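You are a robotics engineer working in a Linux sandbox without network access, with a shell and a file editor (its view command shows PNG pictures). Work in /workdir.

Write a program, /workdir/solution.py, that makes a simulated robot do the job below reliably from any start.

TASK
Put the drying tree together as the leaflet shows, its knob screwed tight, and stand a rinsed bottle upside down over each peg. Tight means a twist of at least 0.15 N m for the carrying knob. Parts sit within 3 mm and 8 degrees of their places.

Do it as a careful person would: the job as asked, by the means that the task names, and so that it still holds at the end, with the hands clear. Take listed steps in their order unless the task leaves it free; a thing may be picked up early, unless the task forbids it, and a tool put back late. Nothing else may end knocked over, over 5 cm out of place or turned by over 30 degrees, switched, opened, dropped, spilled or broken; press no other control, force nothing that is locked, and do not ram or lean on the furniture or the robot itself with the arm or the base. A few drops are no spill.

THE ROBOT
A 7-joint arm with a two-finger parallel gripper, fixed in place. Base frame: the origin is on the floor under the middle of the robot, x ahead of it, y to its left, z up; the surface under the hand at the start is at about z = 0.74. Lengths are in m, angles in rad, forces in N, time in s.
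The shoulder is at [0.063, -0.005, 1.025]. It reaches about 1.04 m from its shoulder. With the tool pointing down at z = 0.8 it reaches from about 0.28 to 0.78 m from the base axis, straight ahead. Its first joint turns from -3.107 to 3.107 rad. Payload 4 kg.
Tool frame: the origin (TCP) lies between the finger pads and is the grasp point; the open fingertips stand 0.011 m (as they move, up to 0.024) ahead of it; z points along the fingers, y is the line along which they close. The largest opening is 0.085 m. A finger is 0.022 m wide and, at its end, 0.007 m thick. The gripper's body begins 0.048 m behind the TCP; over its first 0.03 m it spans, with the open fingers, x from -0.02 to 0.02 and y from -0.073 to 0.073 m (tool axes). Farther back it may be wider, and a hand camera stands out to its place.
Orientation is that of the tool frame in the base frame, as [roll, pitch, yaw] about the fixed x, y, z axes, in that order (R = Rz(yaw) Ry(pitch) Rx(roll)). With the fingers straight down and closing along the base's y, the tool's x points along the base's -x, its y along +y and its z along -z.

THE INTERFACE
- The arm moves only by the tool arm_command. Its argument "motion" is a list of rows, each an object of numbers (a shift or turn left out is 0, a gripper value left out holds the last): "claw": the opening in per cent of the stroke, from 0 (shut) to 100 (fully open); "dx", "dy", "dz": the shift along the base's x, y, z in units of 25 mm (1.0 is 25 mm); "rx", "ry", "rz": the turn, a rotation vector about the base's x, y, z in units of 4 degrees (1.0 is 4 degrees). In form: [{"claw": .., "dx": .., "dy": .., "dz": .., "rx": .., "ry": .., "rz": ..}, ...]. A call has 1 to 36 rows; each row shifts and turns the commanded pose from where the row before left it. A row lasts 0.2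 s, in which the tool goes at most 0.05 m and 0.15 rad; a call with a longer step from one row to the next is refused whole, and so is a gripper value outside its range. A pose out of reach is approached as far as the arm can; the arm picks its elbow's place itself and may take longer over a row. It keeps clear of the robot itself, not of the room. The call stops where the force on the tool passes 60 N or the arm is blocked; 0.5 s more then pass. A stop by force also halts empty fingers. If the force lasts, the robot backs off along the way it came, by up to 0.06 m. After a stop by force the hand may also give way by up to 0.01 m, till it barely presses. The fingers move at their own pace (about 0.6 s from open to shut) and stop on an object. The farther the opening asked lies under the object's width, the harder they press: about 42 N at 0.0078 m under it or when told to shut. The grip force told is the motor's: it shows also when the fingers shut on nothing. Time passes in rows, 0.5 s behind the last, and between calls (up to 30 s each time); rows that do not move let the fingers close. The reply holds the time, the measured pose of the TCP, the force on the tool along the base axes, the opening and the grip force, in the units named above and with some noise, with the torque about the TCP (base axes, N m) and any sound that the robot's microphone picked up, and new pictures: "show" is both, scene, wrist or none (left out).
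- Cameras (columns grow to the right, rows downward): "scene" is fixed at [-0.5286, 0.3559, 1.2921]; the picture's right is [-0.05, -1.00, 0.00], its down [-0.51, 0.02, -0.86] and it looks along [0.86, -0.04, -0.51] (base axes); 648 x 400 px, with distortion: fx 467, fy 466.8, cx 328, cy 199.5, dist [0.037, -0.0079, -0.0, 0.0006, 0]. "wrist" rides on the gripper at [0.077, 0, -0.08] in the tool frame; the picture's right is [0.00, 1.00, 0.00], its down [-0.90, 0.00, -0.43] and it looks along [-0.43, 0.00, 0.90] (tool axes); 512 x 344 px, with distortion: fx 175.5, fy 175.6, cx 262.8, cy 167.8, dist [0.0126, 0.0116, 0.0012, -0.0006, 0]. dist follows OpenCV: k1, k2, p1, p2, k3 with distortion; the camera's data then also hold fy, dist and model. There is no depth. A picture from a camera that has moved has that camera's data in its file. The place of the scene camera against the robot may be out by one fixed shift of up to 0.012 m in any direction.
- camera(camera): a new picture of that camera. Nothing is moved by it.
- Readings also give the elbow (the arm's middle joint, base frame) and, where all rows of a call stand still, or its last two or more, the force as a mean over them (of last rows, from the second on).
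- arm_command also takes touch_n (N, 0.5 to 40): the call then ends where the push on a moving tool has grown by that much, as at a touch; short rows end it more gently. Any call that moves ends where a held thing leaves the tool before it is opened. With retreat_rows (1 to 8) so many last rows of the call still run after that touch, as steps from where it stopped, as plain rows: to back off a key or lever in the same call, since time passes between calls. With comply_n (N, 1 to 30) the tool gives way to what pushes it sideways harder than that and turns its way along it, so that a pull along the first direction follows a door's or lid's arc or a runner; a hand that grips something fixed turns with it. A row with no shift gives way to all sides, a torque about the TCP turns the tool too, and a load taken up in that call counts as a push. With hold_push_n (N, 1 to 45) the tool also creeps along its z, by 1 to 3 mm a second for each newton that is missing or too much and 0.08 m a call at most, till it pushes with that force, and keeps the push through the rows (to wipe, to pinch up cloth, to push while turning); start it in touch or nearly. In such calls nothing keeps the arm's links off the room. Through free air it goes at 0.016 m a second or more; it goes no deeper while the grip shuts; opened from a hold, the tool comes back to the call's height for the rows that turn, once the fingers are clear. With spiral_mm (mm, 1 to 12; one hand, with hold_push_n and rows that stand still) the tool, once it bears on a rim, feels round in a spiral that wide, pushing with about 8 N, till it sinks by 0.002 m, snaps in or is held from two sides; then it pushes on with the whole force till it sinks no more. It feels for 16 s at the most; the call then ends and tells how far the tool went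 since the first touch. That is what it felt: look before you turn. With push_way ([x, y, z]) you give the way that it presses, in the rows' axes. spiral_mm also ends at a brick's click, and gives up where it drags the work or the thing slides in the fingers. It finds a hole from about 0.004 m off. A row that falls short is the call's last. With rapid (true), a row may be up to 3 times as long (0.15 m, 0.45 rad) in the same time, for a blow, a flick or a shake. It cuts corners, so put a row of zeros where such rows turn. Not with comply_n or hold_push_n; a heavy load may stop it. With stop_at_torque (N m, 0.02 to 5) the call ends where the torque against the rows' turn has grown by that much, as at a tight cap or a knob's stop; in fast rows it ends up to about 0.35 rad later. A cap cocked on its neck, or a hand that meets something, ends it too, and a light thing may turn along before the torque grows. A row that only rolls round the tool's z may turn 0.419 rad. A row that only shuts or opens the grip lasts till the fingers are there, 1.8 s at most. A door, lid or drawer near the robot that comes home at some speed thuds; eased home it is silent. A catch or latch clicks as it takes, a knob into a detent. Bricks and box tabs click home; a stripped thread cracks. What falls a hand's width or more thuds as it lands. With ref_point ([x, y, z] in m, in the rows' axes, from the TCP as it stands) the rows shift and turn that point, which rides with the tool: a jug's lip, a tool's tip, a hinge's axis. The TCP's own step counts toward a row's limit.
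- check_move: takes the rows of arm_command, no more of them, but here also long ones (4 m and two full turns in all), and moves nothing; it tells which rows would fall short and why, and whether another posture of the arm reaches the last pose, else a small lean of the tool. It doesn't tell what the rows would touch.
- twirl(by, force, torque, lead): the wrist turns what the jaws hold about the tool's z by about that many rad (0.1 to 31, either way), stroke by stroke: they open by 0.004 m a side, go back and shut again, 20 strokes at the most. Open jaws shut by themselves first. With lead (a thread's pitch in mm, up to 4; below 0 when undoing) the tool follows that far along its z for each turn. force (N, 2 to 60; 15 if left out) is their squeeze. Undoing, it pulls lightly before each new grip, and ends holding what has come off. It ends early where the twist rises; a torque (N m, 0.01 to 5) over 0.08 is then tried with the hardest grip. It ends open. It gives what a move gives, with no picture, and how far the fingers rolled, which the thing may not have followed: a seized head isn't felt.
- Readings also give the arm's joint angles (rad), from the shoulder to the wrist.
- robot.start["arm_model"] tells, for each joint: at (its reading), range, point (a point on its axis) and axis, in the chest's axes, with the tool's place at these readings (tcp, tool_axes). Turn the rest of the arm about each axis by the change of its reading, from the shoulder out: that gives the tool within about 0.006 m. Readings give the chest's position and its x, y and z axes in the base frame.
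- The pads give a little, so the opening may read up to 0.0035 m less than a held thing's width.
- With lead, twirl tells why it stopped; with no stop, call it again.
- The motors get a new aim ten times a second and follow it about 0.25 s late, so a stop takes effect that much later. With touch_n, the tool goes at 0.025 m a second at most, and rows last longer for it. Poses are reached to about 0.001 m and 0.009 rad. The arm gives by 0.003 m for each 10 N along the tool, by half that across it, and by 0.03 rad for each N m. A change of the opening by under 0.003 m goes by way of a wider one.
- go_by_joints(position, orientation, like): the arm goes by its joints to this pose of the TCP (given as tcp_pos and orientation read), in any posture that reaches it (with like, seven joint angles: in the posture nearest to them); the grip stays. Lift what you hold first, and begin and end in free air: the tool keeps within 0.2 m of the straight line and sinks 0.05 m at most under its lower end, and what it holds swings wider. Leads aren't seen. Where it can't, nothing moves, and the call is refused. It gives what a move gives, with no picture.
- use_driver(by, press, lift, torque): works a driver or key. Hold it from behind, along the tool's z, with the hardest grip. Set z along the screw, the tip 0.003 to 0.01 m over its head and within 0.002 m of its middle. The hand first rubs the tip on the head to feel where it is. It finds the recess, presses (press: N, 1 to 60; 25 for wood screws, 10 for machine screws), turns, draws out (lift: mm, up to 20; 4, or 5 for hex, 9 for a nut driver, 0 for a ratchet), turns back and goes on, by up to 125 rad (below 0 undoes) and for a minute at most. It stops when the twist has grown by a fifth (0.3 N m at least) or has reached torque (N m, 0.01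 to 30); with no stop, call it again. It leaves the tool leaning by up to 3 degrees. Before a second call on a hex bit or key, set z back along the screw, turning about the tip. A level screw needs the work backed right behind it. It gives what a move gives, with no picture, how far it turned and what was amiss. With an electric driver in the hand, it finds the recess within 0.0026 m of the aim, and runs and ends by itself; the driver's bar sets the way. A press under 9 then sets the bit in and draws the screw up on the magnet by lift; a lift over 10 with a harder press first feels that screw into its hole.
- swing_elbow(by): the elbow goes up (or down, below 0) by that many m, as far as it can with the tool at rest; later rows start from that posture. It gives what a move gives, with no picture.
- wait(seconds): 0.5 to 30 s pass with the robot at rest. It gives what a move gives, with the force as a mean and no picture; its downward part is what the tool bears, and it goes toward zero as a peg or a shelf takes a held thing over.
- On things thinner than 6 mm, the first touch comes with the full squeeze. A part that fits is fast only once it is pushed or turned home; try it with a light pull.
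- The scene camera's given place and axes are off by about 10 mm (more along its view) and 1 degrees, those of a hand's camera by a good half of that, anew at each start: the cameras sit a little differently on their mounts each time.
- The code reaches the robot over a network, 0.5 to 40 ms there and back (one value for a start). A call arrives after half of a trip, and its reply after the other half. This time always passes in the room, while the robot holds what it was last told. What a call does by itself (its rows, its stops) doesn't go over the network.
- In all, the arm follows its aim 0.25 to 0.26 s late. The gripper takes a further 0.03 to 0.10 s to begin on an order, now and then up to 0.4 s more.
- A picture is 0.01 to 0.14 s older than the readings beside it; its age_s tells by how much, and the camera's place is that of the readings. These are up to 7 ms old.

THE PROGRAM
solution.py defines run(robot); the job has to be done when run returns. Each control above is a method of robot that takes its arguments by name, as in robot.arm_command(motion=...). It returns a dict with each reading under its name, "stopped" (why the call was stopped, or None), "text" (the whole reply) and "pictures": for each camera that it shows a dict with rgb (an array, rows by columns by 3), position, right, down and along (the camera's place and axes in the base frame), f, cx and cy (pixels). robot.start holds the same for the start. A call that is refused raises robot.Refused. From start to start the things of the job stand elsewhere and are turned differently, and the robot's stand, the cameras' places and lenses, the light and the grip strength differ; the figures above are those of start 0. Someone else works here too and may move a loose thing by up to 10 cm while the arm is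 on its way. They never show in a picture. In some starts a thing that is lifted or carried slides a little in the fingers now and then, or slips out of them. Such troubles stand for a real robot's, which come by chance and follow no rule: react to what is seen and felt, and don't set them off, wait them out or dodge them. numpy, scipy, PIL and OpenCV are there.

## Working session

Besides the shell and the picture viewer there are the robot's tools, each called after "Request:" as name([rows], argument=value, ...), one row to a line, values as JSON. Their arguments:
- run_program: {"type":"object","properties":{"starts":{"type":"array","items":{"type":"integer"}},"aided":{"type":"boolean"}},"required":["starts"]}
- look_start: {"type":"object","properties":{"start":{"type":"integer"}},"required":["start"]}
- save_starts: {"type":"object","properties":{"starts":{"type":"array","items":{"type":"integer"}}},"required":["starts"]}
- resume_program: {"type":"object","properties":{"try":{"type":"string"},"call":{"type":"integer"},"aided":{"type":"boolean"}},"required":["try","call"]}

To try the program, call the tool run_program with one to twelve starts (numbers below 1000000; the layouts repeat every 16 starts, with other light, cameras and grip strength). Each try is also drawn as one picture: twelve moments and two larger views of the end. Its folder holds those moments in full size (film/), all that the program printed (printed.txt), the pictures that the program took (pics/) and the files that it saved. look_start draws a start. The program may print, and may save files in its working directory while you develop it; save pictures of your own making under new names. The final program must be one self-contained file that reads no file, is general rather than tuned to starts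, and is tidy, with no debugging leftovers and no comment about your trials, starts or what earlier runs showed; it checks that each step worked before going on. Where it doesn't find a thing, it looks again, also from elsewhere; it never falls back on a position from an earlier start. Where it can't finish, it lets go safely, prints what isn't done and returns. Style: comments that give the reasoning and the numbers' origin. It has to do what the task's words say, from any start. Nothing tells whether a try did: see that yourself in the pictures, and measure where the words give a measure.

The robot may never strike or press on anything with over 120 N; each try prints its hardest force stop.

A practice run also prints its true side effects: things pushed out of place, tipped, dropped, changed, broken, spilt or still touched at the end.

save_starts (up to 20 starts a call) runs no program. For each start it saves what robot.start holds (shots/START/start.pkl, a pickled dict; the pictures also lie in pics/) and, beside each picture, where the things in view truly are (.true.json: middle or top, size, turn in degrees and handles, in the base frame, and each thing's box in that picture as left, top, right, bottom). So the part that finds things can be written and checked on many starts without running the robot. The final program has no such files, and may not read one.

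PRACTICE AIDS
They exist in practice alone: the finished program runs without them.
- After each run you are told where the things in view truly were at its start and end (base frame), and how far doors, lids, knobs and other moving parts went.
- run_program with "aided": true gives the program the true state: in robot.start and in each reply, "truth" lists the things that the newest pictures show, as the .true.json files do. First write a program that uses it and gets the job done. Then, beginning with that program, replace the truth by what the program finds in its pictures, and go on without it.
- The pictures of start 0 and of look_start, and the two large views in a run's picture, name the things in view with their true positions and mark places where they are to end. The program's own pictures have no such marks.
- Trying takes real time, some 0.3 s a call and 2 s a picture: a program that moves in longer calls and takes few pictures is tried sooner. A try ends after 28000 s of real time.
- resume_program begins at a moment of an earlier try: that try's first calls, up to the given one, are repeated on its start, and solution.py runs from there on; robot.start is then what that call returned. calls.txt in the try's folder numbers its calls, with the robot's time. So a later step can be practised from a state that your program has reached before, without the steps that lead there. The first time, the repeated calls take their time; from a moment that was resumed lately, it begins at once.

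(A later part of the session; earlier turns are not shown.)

Request:
run_program(starts=[4,6,7,9,16,17,18,19,21,24,31,43], aided=true)

```text
start 4: the program ran to its end; ended at 913 s after 367 calls; force stops 0; side effects: none; picture: runs/012_start4/film.png
truly, at the start (base frame, m): drip dish middle [0.4, 0.373, 0.821], turned -45.0 degrees; large peg star middle [0.289, 0.784, 0.771], turned -26.0 degrees; spacer sleeve middle [0.54, 0.507, 0.775], turned 125.0 degrees; small peg star middle [0.485, 0.629, 0.771], turned -2.0 degrees; rinsed bottle middle [0.114, 0.638, 0.764], turned -55.0 degrees; rinsed bottle middle [0.148, 0.589, 0.764], turned -55.0 degrees; rinsed bottle middle [0.183, 0.539, 0.764], turned -55.0 degrees; rinsed bottle middle [0.217, 0.49, 0.764], turned -55.0 degrees; rinsed bottle middle [0.528, 0.254, 0.764], turned -49.0 degrees; rinsed bottle middle [0.567, 0.208, 0.764], turned -49.0 degrees; rinsed bottle middle [0.607, 0.163, 0.764], turned -49.0 degrees; rinsed bottle middle [0.646, 0.117, 0.764], turned -49.0 degrees; carrying knob middle [0.744, 0.1, 0.774], turned -139.0 degrees; bottle tray middle [0.166, 0.564, 0.747], turned -55.0 degrees
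truly, at the end (base frame, m): drip dish middle [0.4, 0.373, 0.821], turned -45.0 degrees; large peg star middle [0.401, 0.372, 0.793], turned -134.0 degrees; spacer sleeve middle [0.4, 0.373, 0.827], turned 136.0 degrees; small peg star middle [0.401, 0.373, 0.893], turned -45.0 degrees; rinsed bottle middle [0.402, 0.457, 0.825], turned -137.0 degrees; rinsed bottle middle [0.403, 0.289, 0.825], turned 14.0 degrees; rinsed bottle middle [0.433, 0.406, 0.925], turned -62.0 degrees; rinsed bottle middle [0.433, 0.344, 0.925], turned 14.0 degrees; rinsed bottle middle [0.37, 0.405, 0.925], turned -122.0 degrees; rinsed bottle middle [0.371, 0.342, 0.925], turned -123.0 degrees; rinsed bottle middle [0.315, 0.371, 0.825], turned -122.0 degrees; rinsed bottle middle [0.487, 0.375, 0.825], turned 28.0 degrees; carrying knob middle [0.401, 0.373, 0.921], turned -97.0 degrees; bottle tray middle [0.166, 0.563, 0.747], turned -55.0 degrees
real 1249s, sim 913s, 367 calls
[367] The tree and all its bottles are up.

start 6: the program ran to its end; ended at 948 s after 385 calls; force stops 0; side effects: none; picture: runs/012_start6/film.png
truly, at the start (base frame, m): drip dish middle [0.346, 0.467, 0.821], turned -45.0 degrees; large peg star middle [0.294, 0.777, 0.771], turned -96.0 degrees; spacer sleeve middle [0.504, 0.39, 0.775], turned 72.0 degrees; small peg star middle [0.468, 0.651, 0.771], turned -64.0 degrees; rinsed bottle middle [0.064, 0.708, 0.764], turned -58.0 degrees; rinsed bottle middle [0.095, 0.657, 0.764], turned -58.0 degrees; rinsed bottle middle [0.127, 0.606, 0.764], turned -58.0 degrees; rinsed bottle middle [0.158, 0.555, 0.764], turned -58.0 degrees; rinsed bottle middle [0.431, 0.29, 0.764], turned -44.0 degrees; rinsed bottle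 middle [0.474, 0.248, 0.764], turned -44.0 degrees; rinsed bottle middle [0.517, 0.207, 0.764], turned -44.0 degrees; rinsed bottle middle [0.56, 0.165, 0.764], turned -44.0 degrees; carrying knob middle [0.656, 0.088, 0.774], turned -161.0 degrees; bottle tray middle [0.495, 0.228, 0.747], turned -44.0 degrees; drying tree leaflet middle [0.704, 0.414, 0.873], turned -45.0 degrees
truly, at the end (base frame, m): drip dish middle [0.347, 0.466, 0.821], turned -45.0 degrees; large peg star middle [0.347, 0.466, 0.793], turned -47.0 degrees; spacer sleeve middle [0.347, 0.467, 0.827], turned 131.0 degrees; small peg star middle [0.347, 0.467, 0.893], turned -47.0 degrees; rinsed bottle middle [0.261, 0.47, 0.825], turned -125.0 degrees; rinsed bottle middle [0.343, 0.38, 0.825], turned -5.0 degrees; rinsed bottle middle [0.349, 0.551, 0.825], turned -109.0 degrees; rinsed bottle middle [0.432, 0.463, 0.825], turned 40.0 degrees; rinsed bottle middle [0.376, 0.437, 0.925], turned 11.0 degrees; rinsed bottle middle [0.317, 0.499, 0.925], turned -109.0 degrees; rinsed bottle middle [0.315, 0.436, 0.925], turned -3.0 degrees; rinsed bottle middle [0.379, 0.495, 0.925], turned -46.0 degrees; carrying knob middle [0.347, 0.466, 0.921], turned -105.0 degrees; bottle tray middle [0.496, 0.227, 0.747], turned -44.0 degrees; drying tree leaflet middle [0.704, 0.414, 0.873], turned -45.0 degrees
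real 1307s, sim 948s, 385 calls
[385] The tree and all its bottles are up.

start 7: the program ran to its end; ended at 1004 s after 389 calls; force stops 0; side effects: none; picture: runs/012_start7/film.png
truly, at the start (base frame, m): drip dish middle [0.453, 0.361, 0.821], turned -45.0 degrees; large peg star middle [0.283, 0.715, 0.771], turned -144.0 degrees; spacer sleeve middle [0.726, -0.032, 0.775], turned -101.0 degrees; small peg star middle [0.477, 0.59, 0.771], turned 22.0 degrees; rinsed bottle middle [0.109, 0.611, 0.764], turned -46.0 degrees; rinsed bottle middle [0.151, 0.568, 0.764], turned -46.0 degrees; rinsed bottle middle [0.192, 0.524, 0.764], turned -46.0 degrees; rinsed bottle middle [0.234, 0.481, 0.764], turned -46.0 degrees; rinsed bottle middle [0.522, 0.187, 0.764], turned -47.0 degrees; rinsed bottle middle [0.563, 0.143, 0.764], turned -47.0 degrees; rinsed bottle middle [0.603, 0.099, 0.764], turned -47.0 degrees; rinsed bottle middle [0.644, 0.055, 0.764], turned -47.0 degrees; carrying knob middle [0.7, 0.189, 0.774], turned -1.0 degrees; bottle tray middle [0.172, 0.546, 0.747], turned -46.0 degrees; strainer cup middle [-0.042, 0.742, 0.771], turned -45.0 degrees; tap spigot middle [0.004, 0.788, 0.774], turned -45.0 degrees
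truly, at the end (base frame, m): drip dish middle [0.446, 0.421, 0.821], turned -45.0 degrees; large peg star middle [0.446, 0.42, 0.793], turned -137.0 degrees; spacer sleeve middle [0.446, 0.421, 0.827], turned -47.0 degrees; small peg star middle [0.446, 0.421, 0.893], turned 43.0 degrees; rinsed bottle middle [0.449, 0.507, 0.825], turned -122.0 degrees; rinsed bottle middle [0.479, 0.451, 0.925], turned -60.0 degrees; rinsed bottle middle [0.417, 0.453, 0.925], turned -105.0 degrees; rinsed bottle middle [0.478, 0.391, 0.925], turned 30.0 degrees; rinsed bottle middle [0.415, 0.391, 0.925], turned -15.0 degrees; rinsed bottle middle [0.361, 0.422, 0.825], turned -91.0 degrees; rinsed bottle middle [0.443, 0.334, 0.825], turned 0.0 degrees; carrying knob middle [0.446, 0.421, 0.921], turned 22.0 degrees; bottle tray middle [0.171, 0.546, 0.747], turned -46.0 degrees; strainer cup middle [-0.042, 0.742, 0.771], turned -45.0 degrees; tap spigot middle [0.004, 0.788, 0.774], turned -45.0 degrees
real 1354s, sim 1004s, 389 calls
[389] The tree and all its bottles are up.

start 9: the program ran to its end; ended at 964 s after 395 calls; force stops 0; side effects: none; picture: runs/012_start9/film.png
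truly, at the start (base frame, m): drip dish middle [0.372, 0.28, 0.821], turned -44.0 degrees; large peg star middle [0.274, 0.641, 0.771], turned -147.0 degrees; spacer sleeve middle [0.53, 0.438, 0.775], turned -129.0 degrees; small peg star middle [0.447, 0.516, 0.771], turned -122.0 degrees; rinsed bottle middle [0.074, 0.543, 0.764], turned -44.0 degrees; rinsed bottle middle [0.117, 0.501, 0.764], turned -44.0 degrees; rinsed bottle middle [0.16, 0.46, 0.764], turned -44.0 degrees; rinsed bottle middle [0.203, 0.418, 0.764], turned -44.0 degrees; rinsed bottle middle [0.486, 0.092, 0.764], turned -38.0 degrees; rinsed bottle middle [0.533, 0.054, 0.764], turned -38.0 degrees; rinsed bottle middle [0.58, 0.017, 0.764], turned -38.0 degrees; rinsed bottle middle [0.627, -0.02, 0.764], turned -38.0 degrees; carrying knob middle [0.541, 0.217, 0.774], turned -52.0 degrees; bottle tray middle [0.557, 0.036, 0.747], turned -38.0 degrees; drying tree leaflet middle [0.739, 0.237, 0.873], turned -45.0 degrees
truly, at the end (base frame, m): drip dish middle [0.373, 0.28, 0.821], turned -44.0 degrees; large peg star middle [0.372, 0.28, 0.793], turned 137.0 degrees; spacer sleeve middle [0.372, 0.28, 0.827], turned -132.0 degrees; small peg star middle [0.373, 0.28, 0.893], turned -133.0 degrees; rinsed bottle middle [0.288, 0.277, 0.825], turned -117.0 degrees; rinsed bottle middle [0.374, 0.195, 0.825], turned 16.0 degrees; rinsed bottle middle [0.405, 0.251, 0.925], turned 34.0 degrees; rinsed bottle middle [0.34, 0.31, 0.925], turned -116.0 degrees; rinsed bottle middle [0.404, 0.312, 0.925], turned -151.0 degrees; rinsed bottle middle [0.342, 0.249, 0.925], turned 18.0 degrees; rinsed bottle middle [0.37, 0.365, 0.825], turned -117.0 degrees; rinsed bottle middle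 [0.458, 0.284, 0.825], turned 33.0 degrees; carrying knob middle [0.373, 0.28, 0.921], turned -50.0 degrees; bottle tray middle [0.558, 0.035, 0.747], turned -38.0 degrees; drying tree leaflet middle [0.739, 0.237, 0.873], turned -45.0 degrees
[254] Trouble: no free way for the arm
[254] Trouble: no free way for the arm
[254] Trouble: no free way for the arm
[268] Trouble: no free way for the arm
[268] Trouble: no free way for the arm
[268] Trouble: no free way for the arm
real 1328s, sim 964s, 395 calls
[395] The tree and all its bottles are up.

start 16: the program ran to its end; ended at 1009 s after 422 calls; force stops 0; side effects: none; picture: runs/012_start16/film.png
truly, at the start (base frame, m): drip dish middle [0.311, 0.361, 0.821], turned -45.0 degrees; large peg star middle [0.203, 0.646, 0.771], turned -65.0 degrees; spacer sleeve middle [0.593, 0.169, 0.775], turned 123.0 degrees; small peg star middle [0.437, 0.526, 0.771], turned -61.0 degrees; rinsed bottle middle [-0.031, 0.601, 0.764], turned -46.0 degrees; rinsed bottle middle [0.011, 0.558, 0.764], turned -46.0 degrees; rinsed bottle middle [0.052, 0.515, 0.764], turned -46.0 degrees; rinsed bottle middle [0.094, 0.472, 0.764], turned -46.0 degrees; rinsed bottle middle [0.408, 0.157, 0.764], turned -36.0 degrees; rinsed bottle middle [0.457, 0.122, 0.764], turned -36.0 degrees; rinsed bottle middle [0.505, 0.086, 0.764], turned -36.0 degrees; rinsed bottle middle [0.553, 0.05, 0.764], turned -36.0 degrees; carrying knob middle [0.527, 0.267, 0.774], turned -148.0 degrees; drying tree leaflet middle [0.669, 0.308, 0.873], turned -45.0 degrees; bottle tray middle [0.481, 0.104, 0.747], turned -36.0 degrees
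truly, at the end (base frame, m): drip dish middle [0.219, 0.362, 0.821], turned -45.0 degrees; large peg star middle [0.219, 0.362, 0.793], turned 47.0 degrees; spacer sleeve middle [0.22, 0.362, 0.827], turned 137.0 degrees; small peg star middle [0.219, 0.362, 0.893], turned -133.0 degrees; rinsed bottle middle [0.222, 0.277, 0.825], turned 49.0 degrees; rinsed bottle middle [0.215, 0.448, 0.825], turned -119.0 degrees; rinsed bottle middle [0.133, 0.358, 0.825], turned -146.0 degrees; rinsed bottle middle [0.19, 0.329, 0.925], turned 33.0 degrees; rinsed bottle middle [0.186, 0.392, 0.925], turned -134.0 degrees; rinsed bottle middle [0.251, 0.332, 0.925], turned 30.0 degrees; rinsed bottle middle [0.25, 0.393, 0.925], turned 82.0 degrees; rinsed bottle middle [0.304, 0.365, 0.825], turned 48.0 degrees; carrying knob middle [0.219, 0.362, 0.921], turned -122.0 degrees; drying tree leaflet middle [0.669, 0.308, 0.873], turned -45.0 degrees; bottle tray middle [0.479, 0.105, 0.747], turned -36.0 degrees
[54] Trouble: stopped on the way: the held thing left the tool; the commanded pose is now the measured one
[55] Trouble: the large peg star slipped out of the fingers
[121] Trouble: stopped on the way: the held thing left the tool; the commanded pose is now the measured one
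[122] Trouble: the small peg star slipped out of the fingers
[318] Trouble: go_by_joints was refused: it found no way there; nothing moved
[322] Trouble: go_by_joints was refused: it found no way there; nothing moved
real 1383s, sim 1009s, 422 calls
[422] The tree and all its bottles are up.

start 17: the program ran to its end; ended at 978 s after 398 calls; force stops 0; side effects: none; picture: runs/012_start17/film.png
truly, at the start (base frame, m): drip dish middle [0.443, 0.279, 0.821], turned -51.0 degrees; large peg star middle [0.283, 0.683, 0.771], turned -132.0 degrees; spacer sleeve middle [0.67, 0.18, 0.775], turned 142.0 degrees; small peg star middle [0.429, 0.576, 0.771], turned -131.0 degrees; rinsed bottle middle [0.128, 0.565, 0.764], turned -44.0 degrees; rinsed bottle middle [0.171, 0.524, 0.764], turned -44.0 degrees; rinsed bottle middle [0.215, 0.483, 0.764], turned -44.0 degrees; rinsed bottle middle [0.258, 0.441, 0.764], turned -44.0 degrees; rinsed bottle middle [0.55, 0.101, 0.764], turned -44.0 degrees; rinsed bottle middle [0.593, 0.059, 0.764], turned -44.0 degrees; rinsed bottle middle [0.636, 0.017, 0.764], turned -44.0 degrees; rinsed bottle middle [0.679, -0.025, 0.764], turned -44.0 degrees; carrying knob middle [0.756, 0.052, 0.774], turned 53.0 degrees; bottle tray middle [0.193, 0.503, 0.747], turned -44.0 degrees
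truly, at the end (base frame, m): drip dish middle [0.451, 0.346, 0.821], turned -51.0 degrees; large peg star middle [0.451, 0.346, 0.793], turned -141.0 degrees; spacer sleeve middle [0.451, 0.346, 0.827], turned 128.0 degrees; small peg star middle [0.451, 0.346, 0.893], turned -141.0 degrees; rinsed bottle middle [0.366, 0.354, 0.825], turned -97.0 degrees; rinsed bottle middle [0.418, 0.318, 0.925], turned -79.0 degrees; rinsed bottle middle [0.478, 0.313, 0.925], turned 24.0 degrees; rinsed bottle middle [0.422, 0.38, 0.925], turned -112.0 degrees; rinsed bottle middle [0.459, 0.431, 0.825], turned -126.0 degrees; rinsed bottle middle [0.443, 0.261, 0.825], turned 9.0 degrees; carrying knob middle [0.451, 0.346, 0.921], turned 92.0 degrees; bottle tray middle [0.193, 0.503, 0.747], turned -44.0 degrees
real 1311s, sim 978s, 398 calls
[398] The tree and all its bottles are up.

start 18: the program ran to its end; ended at 902 s after 367 calls; force stops 0; side effects: none; picture: runs/012_start18/film.png
truly, at the start (base frame, m): drip dish middle [0.402, 0.081, 0.821], turned 174.0 degrees; large peg star middle [0.577, 0.461, 0.771], turned 156.0 degrees; spacer sleeve middle [0.581, 0.059, 0.775], turned -7.0 degrees; small peg star middle [0.619, 0.241, 0.771], turned 162.0 degrees; rinsed bottle middle [0.371, 0.469, 0.764], turned -87.0 degrees; rinsed bottle middle [0.375, 0.409, 0.764], turned -87.0 degrees; rinsed bottle middle [0.377, 0.349, 0.764], turned -87.0 degrees; rinsed bottle middle [0.38, 0.289, 0.764], turned -87.0 degrees; rinsed bottle middle [0.376, -0.157, 0.764], turned -72.0 degrees; rinsed bottle middle [0.394, -0.214, 0.764], turned -72.0 degrees; rinsed bottle middle [0.413, -0.271, 0.764], turned -72.0 degrees; rinsed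 bottle middle [0.431, -0.328, 0.764], turned -72.0 degrees; carrying knob middle [0.678, 0.12, 0.774], turned 165.0 degrees; drying tree leaflet middle [0.641, -0.205, 0.873], turned -90.0 degrees; bottle tray middle [0.404, -0.243, 0.747], turned -72.0 degrees; bottle tray middle [0.376, 0.379, 0.747], turned -87.0 degrees
truly, at the end (base frame, m): drip dish middle [0.402, 0.081, 0.821], turned 174.0 degrees; large peg star middle [0.402, 0.081, 0.793], turned 175.0 degrees; spacer sleeve middle [0.402, 0.081, 0.827], turned -6.0 degrees; small peg star middle [0.402, 0.081, 0.893], turned 173.0 degrees; rinsed bottle middle [0.337, 0.027, 0.825], turned 3.0 degrees; rinsed bottle middle [0.469, 0.136, 0.825], turned -171.0 degrees; rinsed bottle middle [0.456, 0.014, 0.825], turned 10.0 degrees; rinsed bottle middle [0.359, 0.087, 0.925], turned -158.0 degrees; rinsed bottle middle [0.396, 0.036, 0.925], turned -10.0 degrees; rinsed bottle middle [0.407, 0.126, 0.925], turned -175.0 degrees; rinsed bottle middle [0.446, 0.076, 0.925], turned 22.0 degrees; rinsed bottle middle [0.347, 0.147, 0.825], turned -157.0 degrees; carrying knob middle [0.402, 0.081, 0.921], turned 111.0 degrees; drying tree leaflet middle [0.641, -0.205, 0.873], turned -90.0 degrees; bottle tray middle [0.404, -0.244, 0.747], turned -72.0 degrees; bottle tray middle [0.376, 0.379, 0.747], turned -87.0 degrees
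real 1275s, sim 902s, 367 calls
[367] The tree and all its bottles are up.

start 19: the program ran to its end; ended at 1021 s after 394 calls; force stops 0; side effects: none; picture: runs/012_start19/film.png
truly, at the start (base frame, m): drip dish middle [0.302, 0.338, 0.821], turned -44.0 degrees; large peg star middle [0.225, 0.753, 0.771], turned 129.0 degrees; spacer sleeve middle [0.475, 0.295, 0.775], turned -66.0 degrees; small peg star middle [0.377, 0.608, 0.771], turned -82.0 degrees; rinsed bottle middle [0.042, 0.59, 0.764], turned -46.0 degrees; rinsed bottle middle [0.084, 0.547, 0.764], turned -46.0 degrees; rinsed bottle middle [0.125, 0.503, 0.764], turned -46.0 degrees; rinsed bottle middle [0.167, 0.46, 0.764], turned -46.0 degrees; rinsed bottle middle [0.434, 0.193, 0.764], turned -47.0 degrees; rinsed bottle middle [0.474, 0.149, 0.764], turned -47.0 degrees; rinsed bottle middle [0.515, 0.105, 0.764], turned -47.0 degrees; rinsed bottle middle [0.556, 0.061, 0.764], turned -47.0 degrees; carrying knob middle [0.425, 0.48, 0.774], turned -155.0 degrees; bottle tray middle [0.104, 0.525, 0.747], turned -46.0 degrees
truly, at the end (base frame, m): drip dish middle [0.302, 0.338, 0.821], turned -44.0 degrees; large peg star middle [0.302, 0.338, 0.793], turned 138.0 degrees; spacer sleeve middle [0.302, 0.338, 0.827], turned -44.0 degrees; small peg star middle [0.302, 0.338, 0.893], turned -133.0 degrees; rinsed bottle middle [0.298, 0.424, 0.825], turned -107.0 degrees; rinsed bottle middle [0.307, 0.254, 0.825], turned 23.0 degrees; rinsed bottle middle [0.387, 0.343, 0.825], turned 34.0 degrees; rinsed bottle middle [0.331, 0.371, 0.925], turned 59.0 degrees; rinsed bottle middle [0.333, 0.308, 0.925], turned 15.0 degrees; rinsed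 bottle middle [0.27, 0.369, 0.925], turned -135.0 degrees; rinsed bottle middle [0.272, 0.308, 0.925], turned 2.0 degrees; rinsed bottle middle [0.217, 0.333, 0.825], turned -135.0 degrees; carrying knob middle [0.302, 0.338, 0.921], turned 162.0 degrees; bottle tray middle [0.105, 0.524, 0.747], turned -46.0 degrees
[268] Trouble: no free way for the arm
[268] Trouble: no free way for the arm
[268] Trouble: no free way for the arm
real 1377s, sim 1021s, 394 calls
[394] The tree and all its bottles are up.

start 21: the program ran to its end; ended at 873 s after 336 calls; force stops 0; side effects: none; picture: runs/012_start21/film.png
truly, at the start (base frame, m): drip dish middle [0.416, -0.015, 0.821], turned -92.0 degrees; large peg star middle [0.586, 0.367, 0.771], turned -93.0 degrees; spacer sleeve middle [0.605, -0.012, 0.775], turned -25.0 degrees; small peg star middle [0.652, 0.191, 0.771], turned 86.0 degrees; rinsed bottle middle [0.385, 0.401, 0.764], turned -100.0 degrees; rinsed bottle middle [0.375, 0.342, 0.764], turned -100.0 degrees; rinsed bottle middle [0.365, 0.282, 0.764], turned -100.0 degrees; rinsed bottle middle [0.355, 0.223, 0.764], turned -100.0 degrees; rinsed bottle middle [0.387, -0.19, 0.764], turned -88.0 degrees; rinsed bottle middle [0.389, -0.25, 0.764], turned -88.0 degrees; rinsed bottle middle [0.391, -0.31, 0.764], turned -88.0 degrees; rinsed bottle middle [0.393, -0.37, 0.764], turned -88.0 degrees; carrying knob middle [0.505, -0.25, 0.774], turned -80.0 degrees; bottle tray middle [0.37, 0.312, 0.747], turned -100.0 degrees
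truly, at the end (base frame, m): drip dish middle [0.416, -0.015, 0.821], turned -92.0 degrees; large peg star middle [0.417, -0.015, 0.793], turned -94.0 degrees; spacer sleeve middle [0.416, -0.015, 0.827], turned -6.0 degrees; small peg star middle [0.417, -0.015, 0.893], turned 85.0 degrees; rinsed bottle middle [0.351, -0.071, 0.825], turned -6.0 degrees; rinsed bottle middle [0.36, 0.049, 0.825], turned -152.0 degrees; rinsed bottle middle [0.371, -0.011, 0.925], turned -137.0 degrees; rinsed bottle middle [0.355, 0.223, 0.764], turned -100.0 degrees; rinsed bottle middle [0.412, -0.061, 0.925], turned -20.0 degrees; rinsed bottle middle [0.419, 0.029, 0.925], turned -171.0 degrees; rinsed bottle middle [0.472, -0.081, 0.825], turned -37.0 degrees; rinsed bottle middle [0.482, 0.041, 0.825], turned -171.0 degrees; carrying knob middle [0.416, -0.015, 0.921], turned -71.0 degrees; bottle tray middle [0.37, 0.312, 0.747], turned -100.0 degrees
[251] Trouble: no bottle that can be gripped was found
[251] Trouble: no bottle that can be gripped was found
[251] Trouble: no bottle that can be gripped was found
[251] Trouble: no bottle that can be gripped was found
[251] Trouble: no bottle that can be gripped was found
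[251] Trouble: no bottle that can be gripped was found
[251] Trouble: no bottle that can be gripped was found
[251] Trouble: no bottle that can be gripped was found
[251] Trouble: no bottle that can be gripped was found
[251] Trouble: no bottle that can be gripped was found
[332] Trouble: no bottle that can be gripped was found
[332] Trouble: no bottle that can be gripped was found
[332] Trouble: no bottle that can be gripped was found
[332] Trouble: no bottle that can be gripped was found
[332] Trouble: no bottle that can be gripped was found
[332] Trouble: no bottle that can be gripped was found
[332] Trouble: no bottle that can be gripped was found
[332] Trouble: no bottle that can be gripped was found
[332] Trouble: no bottle that can be gripped was found
[332] Trouble: no bottle that can be gripped was found
real 1361s, sim 873s, 336 calls
[336] Not done: 1 x bottle not in place

start 24: the program ran to its end; ended at 887 s after 370 calls; force stops 0; side effects: none; picture: runs/012_start24/film.png
truly, at the start (base frame, m): drip dish middle [0.317, 0.395, 0.821], turned -44.0 degrees; large peg star middle [0.189, 0.76, 0.771], turned -44.0 degrees; spacer sleeve middle [0.489, 0.332, 0.775], turned 81.0 degrees; small peg star middle [0.335, 0.661, 0.771], turned -19.0 degrees; rinsed bottle middle [0.041, 0.633, 0.764], turned -49.0 degrees; rinsed bottle middle [0.08, 0.587, 0.764], turned -49.0 degrees; rinsed bottle middle [0.119, 0.542, 0.764], turned -49.0 degrees; rinsed bottle middle [0.158, 0.496, 0.764], turned -49.0 degrees; rinsed bottle middle [0.408, 0.235, 0.764], turned -45.0 degrees; rinsed bottle middle [0.451, 0.192, 0.764], turned -45.0 degrees; rinsed bottle middle [0.493, 0.15, 0.764], turned -45.0 degrees; rinsed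 bottle middle [0.536, 0.108, 0.764], turned -45.0 degrees; carrying knob middle [0.4, 0.526, 0.774], turned 133.0 degrees; bottle tray middle [0.472, 0.171, 0.747], turned -45.0 degrees; drying tree leaflet middle [0.703, 0.342, 0.873], turned -44.0 degrees; bottle tray middle [0.099, 0.565, 0.747], turned -49.0 degrees
truly, at the end (base frame, m): drip dish middle [0.317, 0.395, 0.821], turned -44.0 degrees; large peg star middle [0.317, 0.395, 0.793], turned -43.0 degrees; spacer sleeve middle [0.317, 0.395, 0.827], turned 137.0 degrees; small peg star middle [0.317, 0.395, 0.893], turned -42.0 degrees; rinsed bottle middle [0.32, 0.307, 0.825], turned 1.0 degrees; rinsed bottle middle [0.316, 0.48, 0.825], turned -112.0 degrees; rinsed bottle middle [0.232, 0.391, 0.825], turned -130.0 degrees; rinsed bottle middle [0.404, 0.399, 0.825], turned 25.0 degrees; rinsed bottle middle [0.35, 0.365, 0.925], turned 17.0 degrees; rinsed bottle middle [0.287, 0.423, 0.925], turned -120.0 degrees; rinsed bottle middle [0.286, 0.364, 0.925], turned 1.0 degrees; rinsed bottle middle [0.346, 0.43, 0.925], turned -8.0 degrees; carrying knob middle [0.317, 0.395, 0.921], turned 63.0 degrees; bottle tray middle [0.471, 0.172, 0.747], turned -45.0 degrees; drying tree leaflet middle [0.703, 0.342, 0.873], turned -44.0 degrees; bottle tray middle [0.098, 0.566, 0.747], turned -49.0 degrees
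real 1212s, sim 887s, 370 calls
[370] The tree and all its bottles are up.

start 31: the program ran to its end; ended at 939 s after 385 calls; force stops 0; side effects: none; picture: runs/012_start31/film.png
truly, at the start (base frame, m): drip dish middle [0.403, -0.131, 0.821], turned -86.0 degrees; large peg star middle [0.624, 0.261, 0.771], turned -76.0 degrees; spacer sleeve middle [0.488, -0.352, 0.775], turned 72.0 degrees; small peg star middle [0.625, 0.065, 0.771], turned -180.0 degrees; rinsed bottle middle [0.422, 0.249, 0.764], turned -88.0 degrees; rinsed bottle middle [0.424, 0.189, 0.764], turned -88.0 degrees; rinsed bottle middle [0.426, 0.129, 0.764], turned -88.0 degrees; rinsed bottle middle [0.428, 0.069, 0.764], turned -88.0 degrees; rinsed bottle middle [0.368, -0.31, 0.764], turned -90.0 degrees; rinsed bottle middle [0.368, -0.37, 0.764], turned -90.0 degrees; rinsed bottle middle [0.368, -0.43, 0.764], turned -90.0 degrees; rinsed bottle middle [0.368, -0.49, 0.764], turned -90.0 degrees; carrying knob middle [0.323, -0.593, 0.774], turned 170.0 degrees; drying tree leaflet middle [0.641, -0.405, 0.873], turned -90.0 degrees; bottle tray middle [0.368, -0.4, 0.747], turned -90.0 degrees
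truly, at the end (base frame, m): drip dish middle [0.403, -0.13, 0.821], turned -85.0 degrees; large peg star middle [0.403, -0.13, 0.793], turned -84.0 degrees; spacer sleeve middle [0.403, -0.131, 0.827], turned 96.0 degrees; small peg star middle [0.403, -0.13, 0.893], turned -174.0 degrees; rinsed bottle middle [0.36, -0.135, 0.925], turned -24.0 degrees; rinsed bottle middle [0.398, -0.088, 0.925], turned -175.0 degrees; rinsed bottle middle [0.35, -0.197, 0.825], turned -56.0 degrees; rinsed bottle middle [0.408, -0.175, 0.925], turned -8.0 degrees; rinsed bottle middle [0.446, -0.127, 0.925], turned 155.0 degrees; rinsed bottle middle [0.456, -0.064, 0.825], turned -180.0 degrees; rinsed bottle middle [0.337, -0.076, 0.825], turned 169.0 degrees; rinsed bottle middle [0.47, -0.185, 0.825], turned -8.0 degrees; carrying knob middle [0.403, -0.13, 0.921], turned 139.0 degrees; drying tree leaflet middle [0.641, -0.405, 0.873], turned -90.0 degrees; bottle tray middle [0.368, -0.4, 0.747], turned -90.0 degrees
[80] Trouble: the small peg star is no longer where it was
[240] Trouble: the hand touched something on its way to the bottle
real 1304s, sim 939s, 385 calls
[385] The tree and all its bottles are up.

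start 43: the program ran to its end; ended at 963 s after 399 calls; force stops 0; side effects: none; picture: runs/012_start43/film.png
truly, at the start (base frame, m): drip dish middle [0.431, 0.361, 0.821], turned -44.0 degrees; large peg star middle [0.326, 0.759, 0.771], turned 163.0 degrees; spacer sleeve middle [0.584, 0.443, 0.775], turned 26.0 degrees; small peg star middle [0.502, 0.604, 0.771], turned -127.0 degrees; rinsed bottle middle [0.124, 0.631, 0.764], turned -36.0 degrees; rinsed bottle middle [0.173, 0.596, 0.764], turned -36.0 degrees; rinsed bottle middle [0.222, 0.561, 0.764], turned -36.0 degrees; rinsed bottle middle [0.27, 0.526, 0.764], turned -36.0 degrees; rinsed bottle middle [0.545, 0.155, 0.764], turned -44.0 degrees; rinsed bottle middle [0.588, 0.114, 0.764], turned -44.0 degrees; rinsed bottle middle [0.631, 0.072, 0.764], turned -44.0 degrees; rinsed bottle middle [0.674, 0.03, 0.764], turned -44.0 degrees; carrying knob middle [0.708, 0.162, 0.774], turned 43.0 degrees; bottle tray middle [0.197, 0.578, 0.747], turned -36.0 degrees
truly, at the end (base frame, m): drip dish middle [0.431, 0.361, 0.821], turned -44.0 degrees; large peg star middle [0.431, 0.361, 0.793], turned 48.0 degrees; spacer sleeve middle [0.431, 0.361, 0.827], turned 49.0 degrees; small peg star middle [0.431, 0.362, 0.893], turned -134.0 degrees; rinsed bottle middle [0.515, 0.366, 0.825], turned 32.0 degrees; rinsed bottle middle [0.423, 0.446, 0.825], turned -115.0 degrees; rinsed bottle middle [0.438, 0.274, 0.825], turned 22.0 degrees; rinsed bottle middle [0.463, 0.332, 0.925], turned 16.0 degrees; rinsed bottle middle [0.4, 0.392, 0.925], turned -103.0 degrees; rinsed bottle middle [0.461, 0.394, 0.925], turned -29.0 degrees; rinsed bottle middle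 [0.4, 0.331, 0.925], turned 0.0 degrees; rinsed bottle middle [0.344, 0.354, 0.825], turned -103.0 degrees; carrying knob middle [0.431, 0.361, 0.921], turned 59.0 degrees; bottle tray middle [0.197, 0.579, 0.747], turned -35.0 degrees
real 1323s, sim 963s, 399 calls
[399] The tree and all its bottles are up.
```

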